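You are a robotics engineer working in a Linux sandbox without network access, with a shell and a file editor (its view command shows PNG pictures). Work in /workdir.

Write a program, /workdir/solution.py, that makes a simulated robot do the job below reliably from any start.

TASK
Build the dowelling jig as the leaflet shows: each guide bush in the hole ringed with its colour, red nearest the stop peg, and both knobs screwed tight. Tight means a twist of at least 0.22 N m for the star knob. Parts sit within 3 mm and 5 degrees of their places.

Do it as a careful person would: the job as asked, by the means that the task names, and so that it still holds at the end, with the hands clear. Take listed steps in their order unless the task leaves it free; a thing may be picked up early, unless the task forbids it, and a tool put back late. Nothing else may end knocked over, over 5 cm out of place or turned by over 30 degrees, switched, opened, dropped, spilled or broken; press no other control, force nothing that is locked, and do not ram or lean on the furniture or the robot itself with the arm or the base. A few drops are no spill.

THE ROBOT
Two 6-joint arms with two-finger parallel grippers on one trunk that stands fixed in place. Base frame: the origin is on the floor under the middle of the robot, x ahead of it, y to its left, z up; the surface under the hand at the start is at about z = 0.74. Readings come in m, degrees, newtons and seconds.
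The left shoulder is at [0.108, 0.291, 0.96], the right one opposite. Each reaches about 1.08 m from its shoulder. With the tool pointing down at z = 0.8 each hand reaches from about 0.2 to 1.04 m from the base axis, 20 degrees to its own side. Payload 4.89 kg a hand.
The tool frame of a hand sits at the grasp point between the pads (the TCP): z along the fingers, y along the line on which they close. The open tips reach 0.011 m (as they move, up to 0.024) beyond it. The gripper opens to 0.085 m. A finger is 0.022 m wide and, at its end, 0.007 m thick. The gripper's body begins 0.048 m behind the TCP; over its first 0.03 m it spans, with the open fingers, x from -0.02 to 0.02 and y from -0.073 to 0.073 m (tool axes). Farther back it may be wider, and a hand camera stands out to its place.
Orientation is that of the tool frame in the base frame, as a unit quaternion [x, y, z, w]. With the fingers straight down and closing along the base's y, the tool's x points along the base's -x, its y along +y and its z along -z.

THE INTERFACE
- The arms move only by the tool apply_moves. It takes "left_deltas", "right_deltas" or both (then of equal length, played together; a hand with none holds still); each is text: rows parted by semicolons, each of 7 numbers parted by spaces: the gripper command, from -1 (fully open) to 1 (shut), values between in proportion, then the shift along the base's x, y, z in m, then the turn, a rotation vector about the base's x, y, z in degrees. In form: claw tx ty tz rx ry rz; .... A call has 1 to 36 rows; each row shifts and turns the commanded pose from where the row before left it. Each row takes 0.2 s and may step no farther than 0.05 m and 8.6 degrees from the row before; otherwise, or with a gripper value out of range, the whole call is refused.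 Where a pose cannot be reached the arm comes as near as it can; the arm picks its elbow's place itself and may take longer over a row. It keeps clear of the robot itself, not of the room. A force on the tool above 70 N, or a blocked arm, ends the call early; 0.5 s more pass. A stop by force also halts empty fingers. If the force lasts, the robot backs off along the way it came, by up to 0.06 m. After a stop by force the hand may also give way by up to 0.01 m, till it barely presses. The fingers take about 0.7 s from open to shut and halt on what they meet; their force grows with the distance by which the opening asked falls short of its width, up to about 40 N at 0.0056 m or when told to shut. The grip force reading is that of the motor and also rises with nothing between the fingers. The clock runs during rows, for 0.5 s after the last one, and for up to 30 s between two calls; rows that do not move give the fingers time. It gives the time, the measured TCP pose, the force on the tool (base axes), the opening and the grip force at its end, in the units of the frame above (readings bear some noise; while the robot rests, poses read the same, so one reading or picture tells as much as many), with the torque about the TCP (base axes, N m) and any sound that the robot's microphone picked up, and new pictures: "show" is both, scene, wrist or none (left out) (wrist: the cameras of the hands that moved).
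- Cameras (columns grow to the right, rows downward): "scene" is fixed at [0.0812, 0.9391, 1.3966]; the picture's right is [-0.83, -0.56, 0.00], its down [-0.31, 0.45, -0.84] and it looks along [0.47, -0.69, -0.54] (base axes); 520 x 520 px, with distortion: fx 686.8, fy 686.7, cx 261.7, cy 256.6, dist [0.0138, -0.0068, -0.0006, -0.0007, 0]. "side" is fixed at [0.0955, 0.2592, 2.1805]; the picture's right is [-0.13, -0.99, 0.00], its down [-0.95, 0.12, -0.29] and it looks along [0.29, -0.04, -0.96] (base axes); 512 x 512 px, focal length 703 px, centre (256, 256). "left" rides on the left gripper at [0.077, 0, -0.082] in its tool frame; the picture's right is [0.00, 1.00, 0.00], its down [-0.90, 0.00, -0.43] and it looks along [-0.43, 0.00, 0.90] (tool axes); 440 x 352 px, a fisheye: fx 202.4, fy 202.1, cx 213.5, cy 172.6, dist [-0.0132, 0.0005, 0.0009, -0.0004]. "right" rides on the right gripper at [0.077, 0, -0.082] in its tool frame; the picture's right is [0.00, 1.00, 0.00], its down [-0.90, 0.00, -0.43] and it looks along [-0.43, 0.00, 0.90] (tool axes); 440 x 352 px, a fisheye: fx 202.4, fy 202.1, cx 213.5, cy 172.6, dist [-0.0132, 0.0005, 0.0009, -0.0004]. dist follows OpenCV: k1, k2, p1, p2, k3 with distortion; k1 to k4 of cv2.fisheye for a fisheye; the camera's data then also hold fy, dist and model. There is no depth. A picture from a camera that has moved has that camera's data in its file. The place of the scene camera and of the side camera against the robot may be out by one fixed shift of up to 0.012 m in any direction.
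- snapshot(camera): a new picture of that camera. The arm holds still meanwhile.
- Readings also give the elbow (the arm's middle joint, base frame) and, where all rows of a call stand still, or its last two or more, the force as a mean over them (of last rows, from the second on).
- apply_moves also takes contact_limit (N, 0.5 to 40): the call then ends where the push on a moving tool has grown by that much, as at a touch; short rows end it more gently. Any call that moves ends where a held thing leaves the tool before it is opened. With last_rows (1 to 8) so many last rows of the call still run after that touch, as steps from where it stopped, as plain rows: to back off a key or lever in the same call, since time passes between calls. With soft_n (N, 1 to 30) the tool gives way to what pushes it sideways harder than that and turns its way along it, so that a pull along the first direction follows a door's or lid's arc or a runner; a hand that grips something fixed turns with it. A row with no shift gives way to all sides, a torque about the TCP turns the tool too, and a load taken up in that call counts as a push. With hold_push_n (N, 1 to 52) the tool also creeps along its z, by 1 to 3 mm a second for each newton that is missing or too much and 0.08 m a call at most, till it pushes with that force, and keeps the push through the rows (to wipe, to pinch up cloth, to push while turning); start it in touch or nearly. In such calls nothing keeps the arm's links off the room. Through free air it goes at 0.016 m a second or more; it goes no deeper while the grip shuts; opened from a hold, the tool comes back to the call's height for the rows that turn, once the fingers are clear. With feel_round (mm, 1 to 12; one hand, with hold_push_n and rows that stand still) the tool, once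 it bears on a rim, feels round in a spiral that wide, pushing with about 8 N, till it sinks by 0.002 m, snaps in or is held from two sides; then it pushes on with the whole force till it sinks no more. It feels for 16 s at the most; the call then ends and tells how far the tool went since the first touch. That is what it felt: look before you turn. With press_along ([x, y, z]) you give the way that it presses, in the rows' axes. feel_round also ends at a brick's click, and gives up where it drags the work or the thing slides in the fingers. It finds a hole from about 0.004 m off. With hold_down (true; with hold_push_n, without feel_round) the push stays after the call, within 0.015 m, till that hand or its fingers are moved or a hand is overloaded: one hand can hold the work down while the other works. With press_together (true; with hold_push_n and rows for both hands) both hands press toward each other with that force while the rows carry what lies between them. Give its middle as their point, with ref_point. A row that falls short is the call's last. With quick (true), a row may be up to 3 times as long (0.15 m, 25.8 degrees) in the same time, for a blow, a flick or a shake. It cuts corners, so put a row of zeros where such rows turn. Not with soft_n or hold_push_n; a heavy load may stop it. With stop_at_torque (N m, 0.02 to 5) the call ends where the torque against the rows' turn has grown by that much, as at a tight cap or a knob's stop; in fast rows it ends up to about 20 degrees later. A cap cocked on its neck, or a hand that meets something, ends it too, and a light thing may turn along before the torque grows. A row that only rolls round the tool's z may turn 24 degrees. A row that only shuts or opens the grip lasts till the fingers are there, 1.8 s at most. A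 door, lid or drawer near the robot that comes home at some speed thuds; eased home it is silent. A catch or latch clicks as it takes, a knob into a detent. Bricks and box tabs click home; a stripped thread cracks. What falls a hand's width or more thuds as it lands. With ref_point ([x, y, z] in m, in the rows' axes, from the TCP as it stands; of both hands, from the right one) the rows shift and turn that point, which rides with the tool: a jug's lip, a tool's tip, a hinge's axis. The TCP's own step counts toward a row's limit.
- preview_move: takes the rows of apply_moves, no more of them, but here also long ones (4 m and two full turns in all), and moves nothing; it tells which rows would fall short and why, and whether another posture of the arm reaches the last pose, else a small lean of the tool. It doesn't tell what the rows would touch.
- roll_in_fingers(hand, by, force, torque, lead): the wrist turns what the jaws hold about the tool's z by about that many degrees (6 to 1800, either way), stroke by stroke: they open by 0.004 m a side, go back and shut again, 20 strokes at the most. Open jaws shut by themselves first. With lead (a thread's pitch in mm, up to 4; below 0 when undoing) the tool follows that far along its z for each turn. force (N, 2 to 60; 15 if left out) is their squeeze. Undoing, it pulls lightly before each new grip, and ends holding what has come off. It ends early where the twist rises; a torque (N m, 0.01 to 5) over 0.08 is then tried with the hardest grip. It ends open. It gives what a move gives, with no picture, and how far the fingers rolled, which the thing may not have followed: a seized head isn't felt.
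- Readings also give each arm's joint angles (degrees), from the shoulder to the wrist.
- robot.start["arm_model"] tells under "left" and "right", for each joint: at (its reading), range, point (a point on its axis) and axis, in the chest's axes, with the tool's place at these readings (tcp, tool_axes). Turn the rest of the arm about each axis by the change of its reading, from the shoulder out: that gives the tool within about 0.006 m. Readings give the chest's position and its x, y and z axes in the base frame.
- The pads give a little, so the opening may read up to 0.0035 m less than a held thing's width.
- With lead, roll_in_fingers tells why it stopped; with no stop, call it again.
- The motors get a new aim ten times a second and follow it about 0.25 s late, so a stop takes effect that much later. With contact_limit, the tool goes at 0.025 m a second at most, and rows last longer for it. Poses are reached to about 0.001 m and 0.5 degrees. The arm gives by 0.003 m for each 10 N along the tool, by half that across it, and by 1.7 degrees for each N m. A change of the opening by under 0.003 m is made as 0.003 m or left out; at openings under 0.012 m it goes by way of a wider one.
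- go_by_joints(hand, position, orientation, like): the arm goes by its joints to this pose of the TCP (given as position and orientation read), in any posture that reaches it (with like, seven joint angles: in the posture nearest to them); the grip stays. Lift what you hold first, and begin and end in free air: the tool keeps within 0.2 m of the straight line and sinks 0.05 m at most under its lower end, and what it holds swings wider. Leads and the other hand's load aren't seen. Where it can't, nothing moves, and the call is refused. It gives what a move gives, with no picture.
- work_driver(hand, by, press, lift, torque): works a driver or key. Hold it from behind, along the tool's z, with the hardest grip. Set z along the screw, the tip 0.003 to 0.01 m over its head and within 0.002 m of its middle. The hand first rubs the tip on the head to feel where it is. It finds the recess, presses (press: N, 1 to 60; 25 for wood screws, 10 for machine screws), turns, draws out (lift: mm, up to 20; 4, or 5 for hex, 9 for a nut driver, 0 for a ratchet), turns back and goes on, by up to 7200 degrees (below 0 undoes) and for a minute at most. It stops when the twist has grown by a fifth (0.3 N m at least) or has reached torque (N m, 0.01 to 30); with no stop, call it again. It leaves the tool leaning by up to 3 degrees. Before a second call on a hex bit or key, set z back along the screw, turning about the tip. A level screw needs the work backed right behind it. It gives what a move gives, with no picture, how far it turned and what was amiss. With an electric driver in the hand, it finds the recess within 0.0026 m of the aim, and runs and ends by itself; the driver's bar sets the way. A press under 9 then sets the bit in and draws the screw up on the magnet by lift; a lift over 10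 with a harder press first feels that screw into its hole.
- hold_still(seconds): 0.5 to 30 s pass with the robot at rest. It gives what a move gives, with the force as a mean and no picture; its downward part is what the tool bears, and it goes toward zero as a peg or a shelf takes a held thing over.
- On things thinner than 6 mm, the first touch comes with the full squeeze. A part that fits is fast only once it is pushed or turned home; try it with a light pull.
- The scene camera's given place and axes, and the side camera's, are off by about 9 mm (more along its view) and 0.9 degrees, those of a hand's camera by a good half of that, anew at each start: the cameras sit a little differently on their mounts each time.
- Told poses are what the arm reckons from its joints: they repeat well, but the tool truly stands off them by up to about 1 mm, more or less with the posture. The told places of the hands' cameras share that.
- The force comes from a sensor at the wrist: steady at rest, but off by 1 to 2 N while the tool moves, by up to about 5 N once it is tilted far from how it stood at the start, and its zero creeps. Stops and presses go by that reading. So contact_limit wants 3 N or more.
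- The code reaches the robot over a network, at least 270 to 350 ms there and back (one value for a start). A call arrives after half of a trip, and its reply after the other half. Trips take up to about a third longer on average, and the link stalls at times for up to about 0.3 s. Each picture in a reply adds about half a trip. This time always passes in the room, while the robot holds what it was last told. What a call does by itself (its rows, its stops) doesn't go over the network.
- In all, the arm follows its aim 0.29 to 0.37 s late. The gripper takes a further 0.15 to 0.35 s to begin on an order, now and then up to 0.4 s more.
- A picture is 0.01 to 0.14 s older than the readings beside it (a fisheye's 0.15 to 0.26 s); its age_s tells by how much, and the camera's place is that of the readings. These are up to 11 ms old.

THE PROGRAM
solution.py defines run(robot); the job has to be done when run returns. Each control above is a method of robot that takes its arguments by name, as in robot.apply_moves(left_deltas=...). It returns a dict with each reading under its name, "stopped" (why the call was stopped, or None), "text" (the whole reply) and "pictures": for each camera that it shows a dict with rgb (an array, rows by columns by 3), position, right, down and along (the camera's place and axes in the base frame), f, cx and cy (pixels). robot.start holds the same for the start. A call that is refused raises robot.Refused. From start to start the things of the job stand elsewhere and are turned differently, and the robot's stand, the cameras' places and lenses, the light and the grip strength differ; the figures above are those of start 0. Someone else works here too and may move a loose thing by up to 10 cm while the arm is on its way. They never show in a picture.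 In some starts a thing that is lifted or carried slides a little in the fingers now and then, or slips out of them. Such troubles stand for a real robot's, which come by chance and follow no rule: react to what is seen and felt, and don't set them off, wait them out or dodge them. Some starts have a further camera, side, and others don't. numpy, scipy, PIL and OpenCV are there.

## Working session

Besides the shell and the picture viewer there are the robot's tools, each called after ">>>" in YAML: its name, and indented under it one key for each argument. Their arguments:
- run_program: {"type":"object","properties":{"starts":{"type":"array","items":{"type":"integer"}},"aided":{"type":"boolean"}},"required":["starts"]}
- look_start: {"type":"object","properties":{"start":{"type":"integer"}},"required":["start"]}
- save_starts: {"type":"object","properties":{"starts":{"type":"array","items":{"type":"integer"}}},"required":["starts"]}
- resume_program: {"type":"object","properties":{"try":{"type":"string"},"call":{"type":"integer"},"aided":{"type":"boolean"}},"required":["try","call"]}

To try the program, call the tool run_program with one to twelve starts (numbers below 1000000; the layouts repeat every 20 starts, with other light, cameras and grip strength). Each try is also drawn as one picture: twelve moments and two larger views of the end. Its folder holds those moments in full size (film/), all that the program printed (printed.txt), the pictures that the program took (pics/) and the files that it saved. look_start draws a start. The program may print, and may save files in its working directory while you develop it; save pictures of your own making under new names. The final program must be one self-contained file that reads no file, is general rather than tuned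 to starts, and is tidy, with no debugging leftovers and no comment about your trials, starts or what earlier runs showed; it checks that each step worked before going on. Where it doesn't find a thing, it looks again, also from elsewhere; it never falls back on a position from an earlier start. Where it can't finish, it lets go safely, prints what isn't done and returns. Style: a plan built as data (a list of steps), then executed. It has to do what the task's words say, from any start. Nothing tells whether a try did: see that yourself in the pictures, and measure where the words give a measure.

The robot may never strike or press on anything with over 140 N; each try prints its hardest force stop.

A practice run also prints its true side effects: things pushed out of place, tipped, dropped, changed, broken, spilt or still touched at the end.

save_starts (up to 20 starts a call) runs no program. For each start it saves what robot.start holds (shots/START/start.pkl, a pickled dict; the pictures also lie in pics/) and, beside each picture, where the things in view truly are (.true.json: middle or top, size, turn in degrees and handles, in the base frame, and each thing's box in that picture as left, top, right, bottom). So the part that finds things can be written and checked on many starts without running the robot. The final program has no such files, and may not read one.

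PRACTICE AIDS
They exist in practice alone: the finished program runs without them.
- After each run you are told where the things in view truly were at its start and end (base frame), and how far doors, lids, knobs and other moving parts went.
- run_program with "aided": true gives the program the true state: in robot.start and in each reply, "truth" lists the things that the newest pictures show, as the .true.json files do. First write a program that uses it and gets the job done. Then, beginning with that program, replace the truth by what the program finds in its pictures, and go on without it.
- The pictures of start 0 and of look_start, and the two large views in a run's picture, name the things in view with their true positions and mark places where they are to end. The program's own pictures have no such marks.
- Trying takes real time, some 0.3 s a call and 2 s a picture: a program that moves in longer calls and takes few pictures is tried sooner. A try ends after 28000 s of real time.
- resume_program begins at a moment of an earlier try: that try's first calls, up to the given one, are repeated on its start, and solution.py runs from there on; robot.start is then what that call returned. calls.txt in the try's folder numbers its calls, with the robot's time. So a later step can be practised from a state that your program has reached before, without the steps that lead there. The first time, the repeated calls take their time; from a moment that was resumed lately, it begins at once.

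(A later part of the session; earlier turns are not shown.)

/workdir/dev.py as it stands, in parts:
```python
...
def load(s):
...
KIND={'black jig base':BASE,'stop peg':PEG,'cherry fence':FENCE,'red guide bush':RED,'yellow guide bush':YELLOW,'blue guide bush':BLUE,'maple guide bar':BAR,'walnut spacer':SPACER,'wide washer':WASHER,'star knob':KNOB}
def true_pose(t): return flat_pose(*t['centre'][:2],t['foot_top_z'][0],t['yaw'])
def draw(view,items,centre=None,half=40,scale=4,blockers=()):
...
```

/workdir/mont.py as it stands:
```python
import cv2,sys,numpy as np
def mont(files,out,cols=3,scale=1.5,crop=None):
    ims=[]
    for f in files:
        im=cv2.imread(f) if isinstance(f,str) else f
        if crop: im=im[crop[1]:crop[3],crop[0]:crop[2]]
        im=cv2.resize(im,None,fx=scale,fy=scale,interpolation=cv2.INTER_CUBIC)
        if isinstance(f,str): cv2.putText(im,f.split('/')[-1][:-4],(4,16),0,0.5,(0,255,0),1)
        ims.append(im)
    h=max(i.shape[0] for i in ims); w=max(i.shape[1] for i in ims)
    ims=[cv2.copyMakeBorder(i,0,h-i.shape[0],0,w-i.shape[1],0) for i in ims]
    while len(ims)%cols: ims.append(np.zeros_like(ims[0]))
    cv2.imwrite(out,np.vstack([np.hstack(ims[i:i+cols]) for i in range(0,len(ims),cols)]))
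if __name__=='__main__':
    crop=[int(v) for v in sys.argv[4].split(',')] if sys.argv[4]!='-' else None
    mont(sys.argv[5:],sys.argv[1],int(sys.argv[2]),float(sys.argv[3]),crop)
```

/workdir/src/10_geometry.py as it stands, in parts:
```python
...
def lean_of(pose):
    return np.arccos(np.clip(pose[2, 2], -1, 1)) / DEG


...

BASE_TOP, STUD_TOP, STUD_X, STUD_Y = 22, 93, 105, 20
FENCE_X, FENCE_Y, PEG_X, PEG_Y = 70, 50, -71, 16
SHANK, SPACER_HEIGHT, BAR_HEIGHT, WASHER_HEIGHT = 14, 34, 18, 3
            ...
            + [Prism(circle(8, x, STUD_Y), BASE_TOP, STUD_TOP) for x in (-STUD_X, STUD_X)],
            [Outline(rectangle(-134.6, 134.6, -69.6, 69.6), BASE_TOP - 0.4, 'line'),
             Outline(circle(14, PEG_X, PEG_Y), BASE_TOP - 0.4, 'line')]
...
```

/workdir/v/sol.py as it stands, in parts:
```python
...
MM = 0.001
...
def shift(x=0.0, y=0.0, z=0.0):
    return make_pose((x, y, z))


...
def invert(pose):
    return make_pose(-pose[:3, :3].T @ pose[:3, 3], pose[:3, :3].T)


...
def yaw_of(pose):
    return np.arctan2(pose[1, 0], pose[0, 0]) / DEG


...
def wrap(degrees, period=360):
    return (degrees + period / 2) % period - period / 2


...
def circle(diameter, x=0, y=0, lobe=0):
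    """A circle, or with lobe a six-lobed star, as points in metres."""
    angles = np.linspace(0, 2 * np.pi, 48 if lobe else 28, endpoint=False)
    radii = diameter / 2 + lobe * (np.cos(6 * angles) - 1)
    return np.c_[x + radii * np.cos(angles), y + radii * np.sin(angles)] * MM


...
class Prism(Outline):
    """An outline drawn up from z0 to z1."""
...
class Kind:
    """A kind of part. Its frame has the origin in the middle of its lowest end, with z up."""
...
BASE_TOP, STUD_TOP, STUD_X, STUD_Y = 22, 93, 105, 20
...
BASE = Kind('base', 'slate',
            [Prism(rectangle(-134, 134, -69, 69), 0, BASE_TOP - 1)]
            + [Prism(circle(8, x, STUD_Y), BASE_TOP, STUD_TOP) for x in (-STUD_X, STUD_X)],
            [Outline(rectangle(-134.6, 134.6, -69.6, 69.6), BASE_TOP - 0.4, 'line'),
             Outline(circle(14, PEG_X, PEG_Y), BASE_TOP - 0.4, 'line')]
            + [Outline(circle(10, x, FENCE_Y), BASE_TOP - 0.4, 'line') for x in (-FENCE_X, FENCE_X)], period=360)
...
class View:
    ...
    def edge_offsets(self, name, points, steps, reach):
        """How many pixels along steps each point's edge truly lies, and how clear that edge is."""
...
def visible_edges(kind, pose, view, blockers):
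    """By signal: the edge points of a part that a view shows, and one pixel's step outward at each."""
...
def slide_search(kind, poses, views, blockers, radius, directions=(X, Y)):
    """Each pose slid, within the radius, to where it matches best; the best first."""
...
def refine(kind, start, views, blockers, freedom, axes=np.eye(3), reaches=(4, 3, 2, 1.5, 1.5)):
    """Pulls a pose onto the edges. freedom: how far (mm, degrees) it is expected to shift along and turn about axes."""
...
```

```bash
cd /workdir && cat > t1.py <<'EOF'
from dev import *
import collections
rng=np.random.default_rng(0)
E=collections.defaultdict(list)
ims=[]
for s in range(20,40):
    V,T=load(s)
    for t in T:
        if t['name'] not in KIND or t['tilt']>1: continue
        k=KIND[t['name']]; P=true_pose(t)
        if k is BASE: pass
        close=[v for v in V if v.tag==t['name']]
        close=[v for v in close if np.linalg.norm(v.tool[:2,3]-P[:2,3])<0.04]
        if not close: continue
        d=rng.normal(size=2)*0.003
        P0=shift(*d)@P
        t0=time.time()
        f=slide_search(k,[P0],close[:1],[],0.010)[0]
        f=refine(k,f.pose,close[:1],[],(3,3,.01,.01,.01,5 if k.period else .01))
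        e=(f.pose[:3,3]-P[:3,3])/MM
        E[k.name].append([*e[:2],wrap(yaw_of(f.pose)-yaw_of(P),k.period or 360),f.match,time.time()-t0,s])
for n,e in E.items():
    e=np.array(e); print(n,len(e),'mean',e.mean(0)[:5],'sd',e.std(0)[:4],'max',np.abs(e).max(0)[:3],'minmatch',e[:,3].min().round(2), e[np.hypot(e[:,0],e[:,1])>1.5,5])
EOF
python3 t1.py
```

```text
23 left [ 0.09  0.05 -0.05  0.01 -0.02 -0.01] 0.25 1.5
23 right [-0.09 -0.06 -0.01 -0.02  0.02  0.  ] 0.18 1.6
24 left [-0.   -0.05 -0.01 -0.02 -0.    0.  ] 0.24 1.7
24 right [-0.1  -0.25 -0.18 -0.08  0.02  0.  ] 0.28 1.7
25 left [ 0.07 -0.17 -0.1  -0.05 -0.02 -0.  ] 0.31 1.6
25 right [ 0.   -0.1  -0.07 -0.03 -0.   -0.  ] 0.21 1.7
26 left [ 0.09  0.02  0.06  0.   -0.02 -0.  ] 0.21 1.7
26 right [-0.06  0.19  0.16  0.05  0.01  0.01] 0.18 1.7
27 left [-0.03  0.03  0.04  0.01  0.    0.01] 0.23 1.7
27 right [-0.02  0.16  0.12  0.04  0.   -0.  ] 0.18 1.8
28 left [ 0.03  0.18  0.09  0.04 -0.02  0.01] 0.24 1.8
28 right [-0.01 -0.01  0.01  0.    0.   -0.01] 0.27 1.9
29 left [ 0.06  0.19  0.06  0.05 -0.02  0.02] 0.35 1.6
29 right [-0.04  0.04  0.02  0.01  0.    0.01] 0.25 1.8
30 left [ 0.07 -0.16 -0.12 -0.05 -0.02 -0.01] 0.3 1.5
30 right [-0.12 -0.04 -0.01 -0.02  0.02  0.01] 0.2 1.7
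31 left [ 0.09 -0.06 -0.06 -0.01 -0.01 -0.02] 0.25 1.5
31 right [ 0.02 -0.12 -0.06 -0.03 -0.01  0.01] 0.28 1.6
32 left [-0.01  0.04 -0.03  0.   -0.    0.  ] 0.24 1.5
32 right [-0.06 -0.14 -0.05 -0.04  0.01  0.  ] 0.29 1.6
33 left [-0.04  0.04  0.    0.01 -0.01  0.02] 0.25 1.6
33 right [-0.02 -0.11 -0.05 -0.03  0.   -0.  ] 0.22 1.7
34 left [ 0.08 -0.17 -0.17 -0.04 -0.01 -0.01] 0.2 1.5
34 right [-0.01  0.14  0.08  0.03  0.   -0.01] 0.31 1.5
35 left [-0.04 -0.01 -0.03 -0.   -0.    0.01] 0.29 1.5
35 right [-0.16 -0.16 -0.11 -0.04  0.03  0.  ] 0.33 1.6
36 left [ 0.    0.01 -0.    0.   -0.    0.01] 0.26 1.6
36 right [-0.03  0.12  0.11  0.03  0.    0.01] 0.22 1.5
37 left [-0.08 -0.14 -0.01 -0.03  0.    0.02] 0.26 1.5
37 right [ 0.03  0.01  0.1   0.01 -0.02  0.04] 0.21 1.7
38 left [-0.02 -0.1  -0.04 -0.02  0.    0.  ] 0.21 1.5
38 right [-0.09 -0.1  -0.03 -0.02  0.01  0.01] 0.18 1.6
39 left [ 0.03  0.    0.02  0.01 -0.   -0.  ] 0.2 1.7
39 right [-0.06  0.01  0.11  0.01  0.01 -0.  ] 0.29 1.6
base 20 mean [-0.05  0.75  0.07  0.43  0.03] sd [0.86 1.3  0.29 0.04] max [1.82 3.38 0.57] minmatch 0.36 [23. 24. 26. 29. 30. 31. 32. 35. 38.]
stop peg 18 mean [-0.25 -0.27  0.    0.91  0.02] sd [0.58 0.7  0.   0.12] max [1.7  1.97 0.  ] minmatch 0.5 [31. 36.]
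red bush 20 mean [ 0.24  0.02 -0.    0.86  0.03] sd [0.43 0.83 0.   0.04] max [1.17 1.38 0.  ] minmatch 0.76 []
yellow bush 19 mean [-0.1  -0.13 -0.    0.93  0.03] sd [0.64 0.84 0.   0.03] max [1.19 2.12 0.  ] minmatch 0.85 [36. 39.]
blue bush 20 mean [-0.29  0.09 -0.    0.86  0.02] sd [0.7  0.72 0.   0.05] max [1.45 1.62 0.  ] minmatch 0.75 [20. 31. 33. 36.]
guide bar 20 mean [-0.11 -0.37  0.03  0.88  0.05] sd [0.48 0.82 0.31 0.05] max [0.98 2.21 0.53] minmatch 0.79 [28. 31. 36.]
spacer 40 mean [-0.48  0.25 -0.    0.74  0.03] sd [0.62 0.59 0.   0.06] max [1.9  1.25 0.  ] minmatch 0.58 [21. 26. 26. 34.]
washer 40 mean [0.39 0.26 0.   0.58 0.02] sd [0.63 0.52 0.   0.08] max [1.92 1.22 0.  ] minmatch 0.41 [29. 29. 39.]
star knob 40 mean [-0.2   0.16  0.06  0.72  0.03] sd [0.7  0.6  0.5  0.06] max [2.08 1.43 1.34] minmatch 0.58 [26. 31.]
fence 14 mean [-0.33 -0.31  0.04  0.94  0.03] sd [0.59 0.89 0.24 0.05] max [1.24 2.1  0.5 ] minmatch 0.78 [31. 36.]
```

```bash
cd /workdir && cat > t2.py <<'EOF'
from dev import *
import collections
ims=[]
R=collections.defaultdict(list)
for s in range(20,40):
    V,T=load(s)
    t=[t for t in T if t['name']=='black jig base'][0]; P=true_pose(t)
    close=[v for v in V if np.linalg.norm(v.eye-P[:3,3])<0.42]
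    f=refine(BASE,P,close,[],(3,3,3,.01,.01,3))
    R['base'].append([*(f.pose[:3,3]-P[:3,3])/MM,f.match])
    for i,m in enumerate(BASE.marks):
        k=Kind('x','slate',[Prism(circle(8,x,STUD_Y),BASE_TOP,STUD_TOP) for x in(-105,105)],[m])
        g=refine(k,f.pose,close,[],(3,3,3,.01,.01,.01),reaches=(2,1.5,1.5,1.5))
        R[i].append([*(invert(f.pose)@g.pose)[:3,3]/MM,g.match])
    for j,x in enumerate((-105,105)):
        k=Kind('x','slate',[Prism(circle(8,x,STUD_Y),BASE_TOP+3,STUD_TOP,'steel')])
        g=refine(k,f.pose,close,[],(3,3,3,.01,.01,.01),reaches=(2,1.5,1.5,1.5))
        R['stud',j].append([*(invert(f.pose)@g.pose)[:3,3]/MM,g.match])
    if s<24:
        v=[v for v in V if v.tag=='black jig base'][0]
        ims.append(draw(v,[(BASE,f.pose)],scale=2.2))
for k,e in R.items(): print(k,np.median(e,0),np.std(e,0))
mont(ims,'v/a.png',2,1)
EOF
python3 t2.py
```

```text
base [-0.13  0.07  2.48  0.53] [0.59 0.6  0.37 0.06]
0 [0.07 0.02 0.03 0.49] [0.21 0.06 0.18 0.06]
1 [-0.91 -0.05 -0.05  0.32] [0.33 0.19 0.34 0.06]
2 [ 0.16 -0.04 -0.08  0.3 ] [0.34 0.18 0.35 0.08]
3 [ 0.04 -0.09 -0.04  0.31] [0.24 0.2  0.29 0.08]
('stud', 0) [ 0.01  0.02 -3.11  0.17] [0.45 0.46 0.35 0.04]
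('stud', 1) [-0.03  0.03 -3.08  0.17] [0.44 0.3  0.42 0.04]
```

View /workdir/v/a.png

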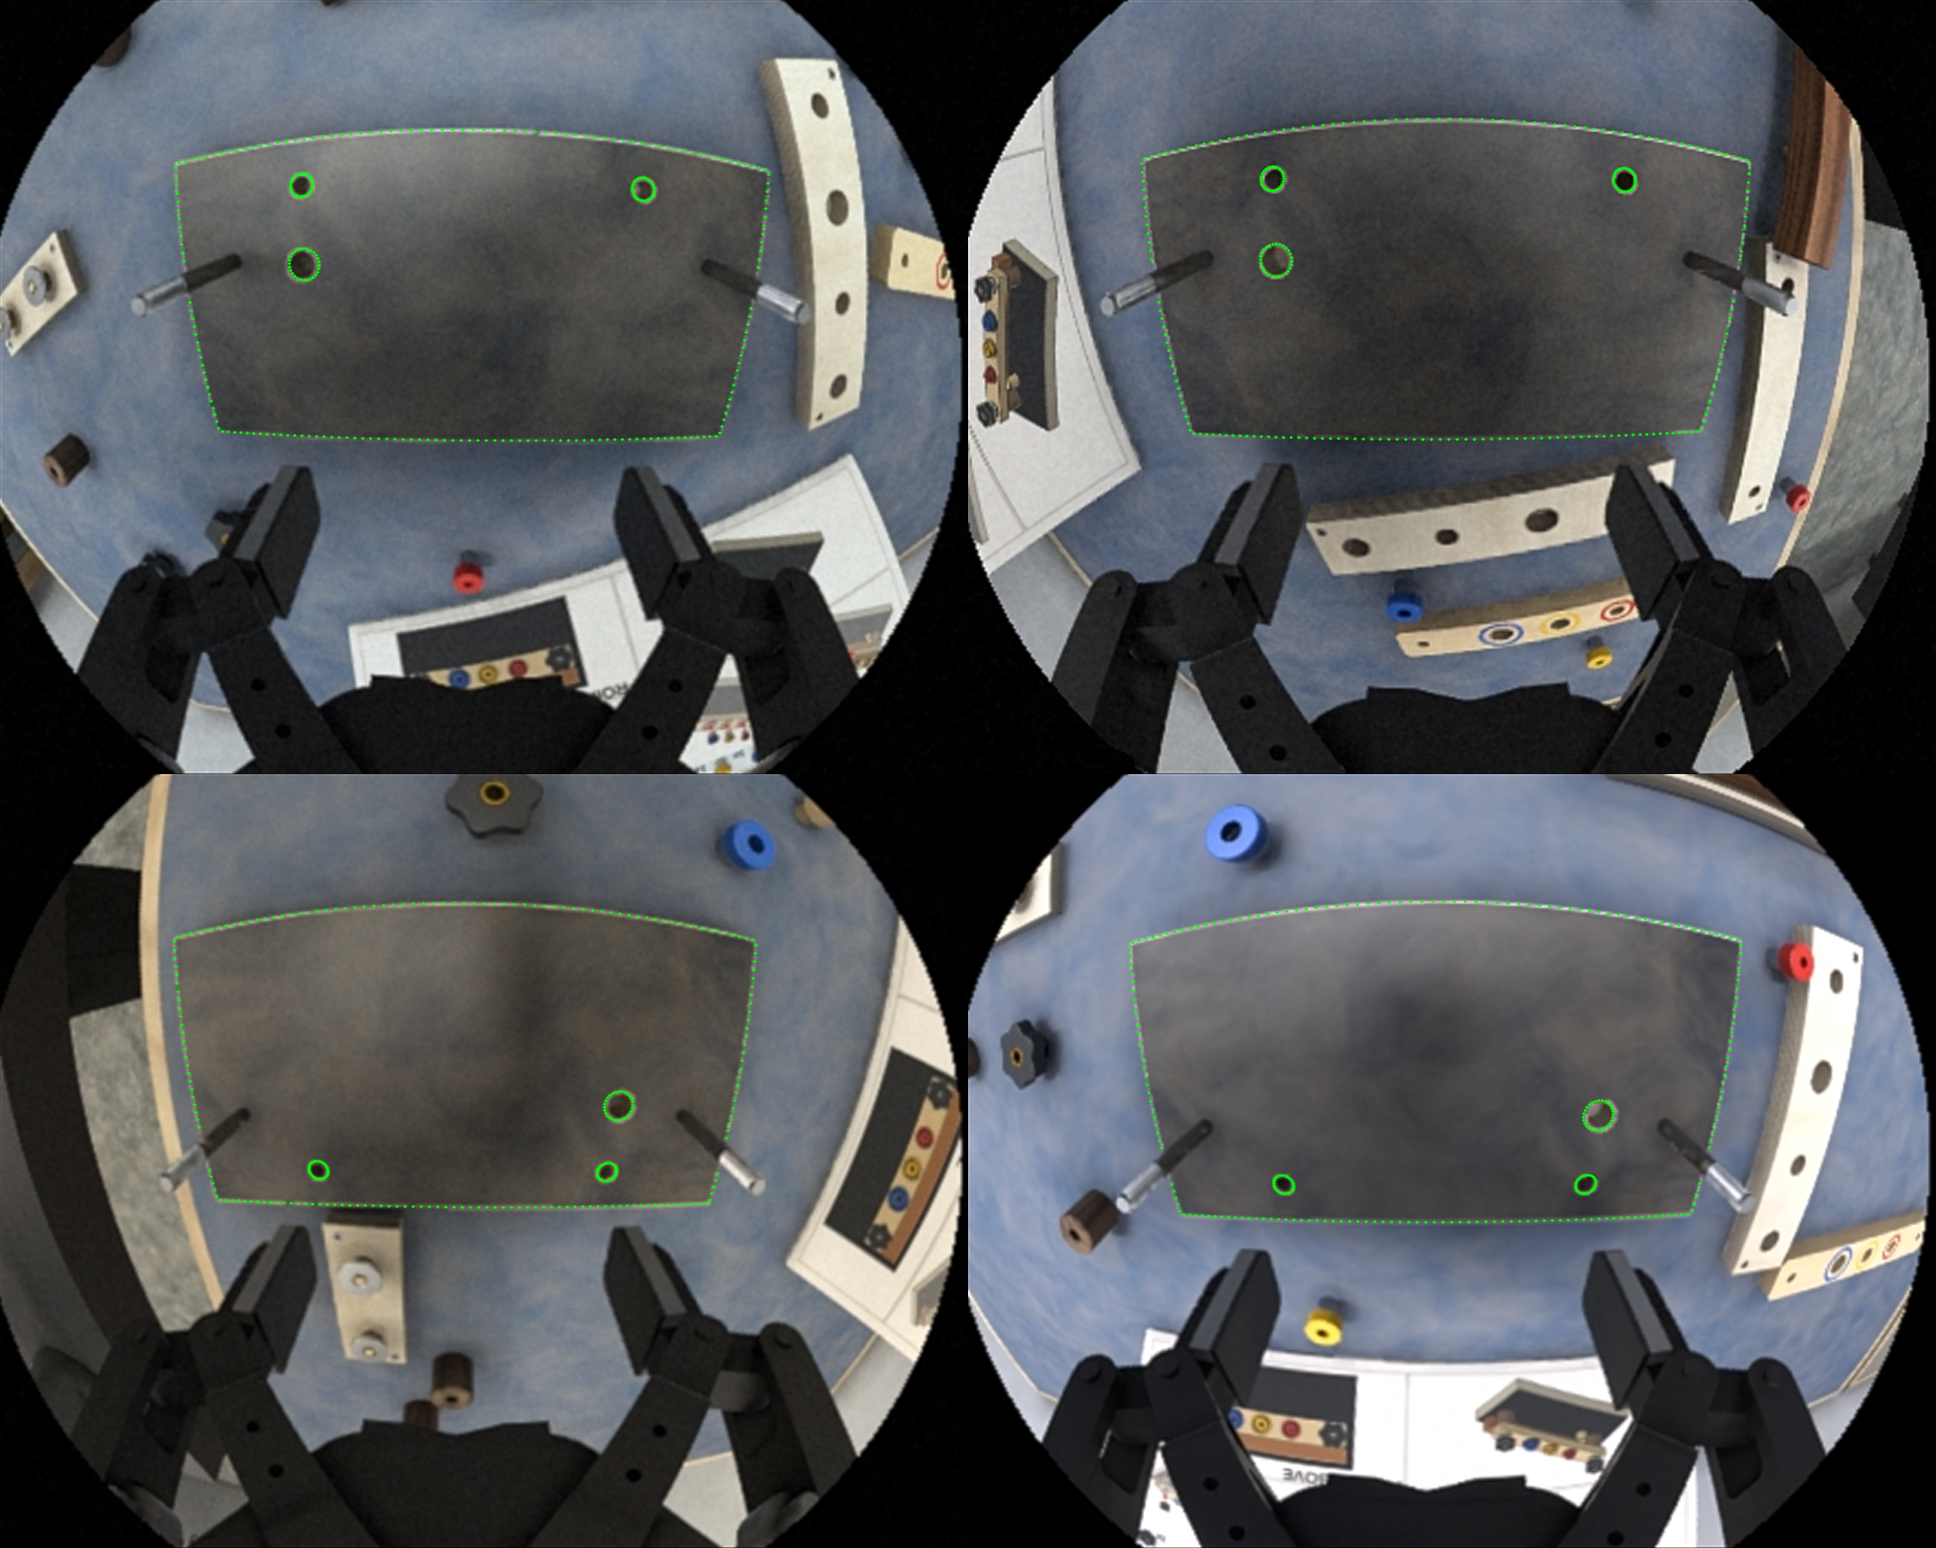

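```bash
cd /workdir && sed -i 's/BASE_TOP, STUD_TOP, STUD_X, STUD_Y = 22,/BASE_TOP, STUD_TOP, STUD_X, STUD_Y = 24,/; s/= 70, 50, -71, 16/= 70, 50, -72, 16/; s/BASE_TOP - 0.4/BASE_TOP/' src/10_geometry.py && cat > t3.py <<'EOF'
from dev import *
import collections
R=collections.defaultdict(list); O=collections.defaultdict(list)
for s in range(20,40):
    V,T=load(s)
    for t in T:
        if t['name'] not in KIND or t['tilt']>1: continue
        k=KIND[t['name']]; P=true_pose(t)
        close=sorted(V,key=lambda v:np.linalg.norm(v.eye-P[:3,3]))[:8]
        f=refine(k,P,close,[],(3,3,5,5,5,3 if k.period else .01))
        R[k.name].append([*(f.pose[:3,3]+f.pose[:3,:3]@k.middle-P[:3,3]-k.middle)/MM,lean_of(f.pose),f.match,*f.spread])
        for i,m in enumerate(k.solids+k.marks):
            if m.signal is None: continue
            kk=Kind('x','x',k.solids,[m] if m in k.marks else [])
            for v in close[:3]:
                sv=[o.signal for o in k.solids]
                for o in k.solids:
                    if o is not m: o.signal=None
                for name,(p,st) in visible_edges(kk,f.pose,v,[]).items():
                    o,c=v.edge_offsets(name,p,st,2)
                    O[k.name,i,name]+=list((o*np.linalg.norm(st,axis=1)/MM)[c>0.3])
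                for o,x in zip(k.solids,sv): o.signal=x
for k,e in R.items(): print(k,np.median(e,0),np.std(e,0)[:5])
for k,e in O.items(): print(k,len(e),np.percentile(e,[25,50,75]))
EOF
python3 t3.py
```

```text
base [-0.15  0.17 -0.07  0.17  0.54  0.08  0.09  0.15  0.11  0.13  0.05] [0.58 0.7  0.31 0.3  0.06]
stop peg [-0.27 -0.2   0.59  0.78  0.69  0.18  0.16  0.42  1.08  1.06  0.01] [0.62 0.66 0.41 0.55 0.13]
red bush [ 0.06 -0.12  0.13  2.15  0.86  0.18  0.17  0.31  2.02  1.91  0.01] [0.53 0.72 0.91 1.11 0.13]
yellow bush [-0.08  0.03  0.39  1.75  0.9   0.18  0.15  0.29  1.69  1.74  0.01] [0.51 0.77 0.38 1.12 0.08]
blue bush [-0.43  0.04  0.16  1.78  0.88  0.18  0.16  0.3   1.7   1.66  0.01] [0.59 0.64 0.59 1.13 0.04]
guide bar [-0.09 -0.39  0.21  0.46  0.79  0.06  0.06  0.11  0.39  0.26  0.04] [0.52 0.82 0.22 0.74 0.07]
spacer [-0.15  0.28 -0.48  0.94  0.65  0.16  0.15  0.25  0.6   0.65  0.01] [0.65 0.54 0.56 0.47 0.06]
washer [-0.06  0.27  0.27  1.84  0.53  0.15  0.16  0.35  2.41  2.63  0.01] [0.58 0.5  0.37 1.11 0.05]
star knob [ 0.01  0.02 -0.59  0.75  0.65  0.15  0.13  0.23  1.06  1.08  0.94] [0.73 0.57 0.58 0.6  0.05]
fence [-0.19 -0.28 -0.82  0.78  0.89  0.06  0.2   0.18  0.14  0.34  0.05] [0.45 0.79 0.27 0.44 0.04]
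('base', 3, np.str_('line')) 6561 [-0.41 -0.05  0.21]
('base', 4, np.str_('line')) 1281 [-0.4  -0.09  0.19]
('base', 5, np.str_('line')) 1236 [-0.39 -0.1   0.14]
('base', 6, np.str_('line')) 1393 [-0.41 -0.09  0.15]
('stop peg', 0, np.str_('pale')) 2029 [-0.42 -0.11  0.07]
('stop peg', 1, np.str_('pale')) 190 [-1.97 -0.57 -0.11]
('red bush', 0, np.str_('red')) 1948 [-0.81 -0.35 -0.05]
('red bush', 2, np.str_('bore')) 1429 [-0.71 -0.44 -0.2 ]
('yellow bush', 0, np.str_('yellow')) 1823 [-0.67 -0.31 -0.02]
('yellow bush', 2, np.str_('bore')) 1344 [-0.76 -0.45 -0.21]
('blue bush', 0, np.str_('blue')) 1912 [-0.86 -0.44 -0.08]
('blue bush', 2, np.str_('bore')) 1460 [-0.68 -0.39 -0.12]
('guide bar', 0, np.str_('pale')) 7787 [-0.68 -0.02  0.21]
('guide bar', 1, np.str_('bore')) 1534 [-0.55 -0.34 -0.11]
('guide bar', 2, np.str_('bore')) 1456 [-0.53 -0.3  -0.1 ]
('guide bar', 3, np.str_('bore')) 1575 [-0.36 -0.15  0.01]
('guide bar', 4, np.str_('bore')) 1552 [-0.28 -0.08  0.07]
('guide bar', 5, np.str_('bore')) 1528 [-0.26 -0.06  0.09]
('guide bar', 6, np.str_('red')) 1508 [-0.13  0.02  0.17]
('guide bar', 7, np.str_('yellow')) 1534 [0.05 0.2  0.37]
('guide bar', 8, np.str_('blue')) 1198 [-0.11  0.03  0.18]
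('spacer', 0, np.str_('brown')) 5211 [-0.47 -0.07  0.18]
('spacer', 1, np.str_('bore')) 3083 [-0.3  -0.03  0.25]
('washer', 0, np.str_('steel')) 3268 [-0.8  -0.42 -0.03]
('washer', 1, np.str_('bore')) 2671 [0.02 0.19 0.42]
('star knob', 0, np.str_('black')) 6615 [-0.2   0.1   0.45]
('star knob', 2, np.str_('brass')) 3067 [-0.15  0.03  0.22]
('star knob', 3, np.str_('bore')) 3082 [-0.45 -0.21 -0.04]
('fence', 0, np.str_('brown')) 5331 [-0.35 -0.1   0.09]Traceback (most recent call last):
  File "/workdir/t3.py", line 24, in <module>
    for k,e in O.items(): print(k,len(e),np.percentile(e,[25,50,75]))
                                         ~~~~~~~~~~~~~^^^^^^^^^^^^^^
    return _quantile_unchecked(
        a, q, axis, out, overwrite_input, method, keepdims, weights)
    return _ureduce(a,
                    func=_quantile_ureduce_func,
    ...<5 lines>...
                    overwrite_input=overwrite_input,
                    method=method)
    r = func(a, **kwargs)
    result = _quantile(arr,
                       quantiles=q,
    ...<2 lines>...
                       out=out,
                       weights=wgt)
    slices_having_nans = np.isnan(arr[-1, ...])
                                  ~~~^^^^^^^^^
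IndexError: index -1 is out of bounds for axis 0 with size 0
```

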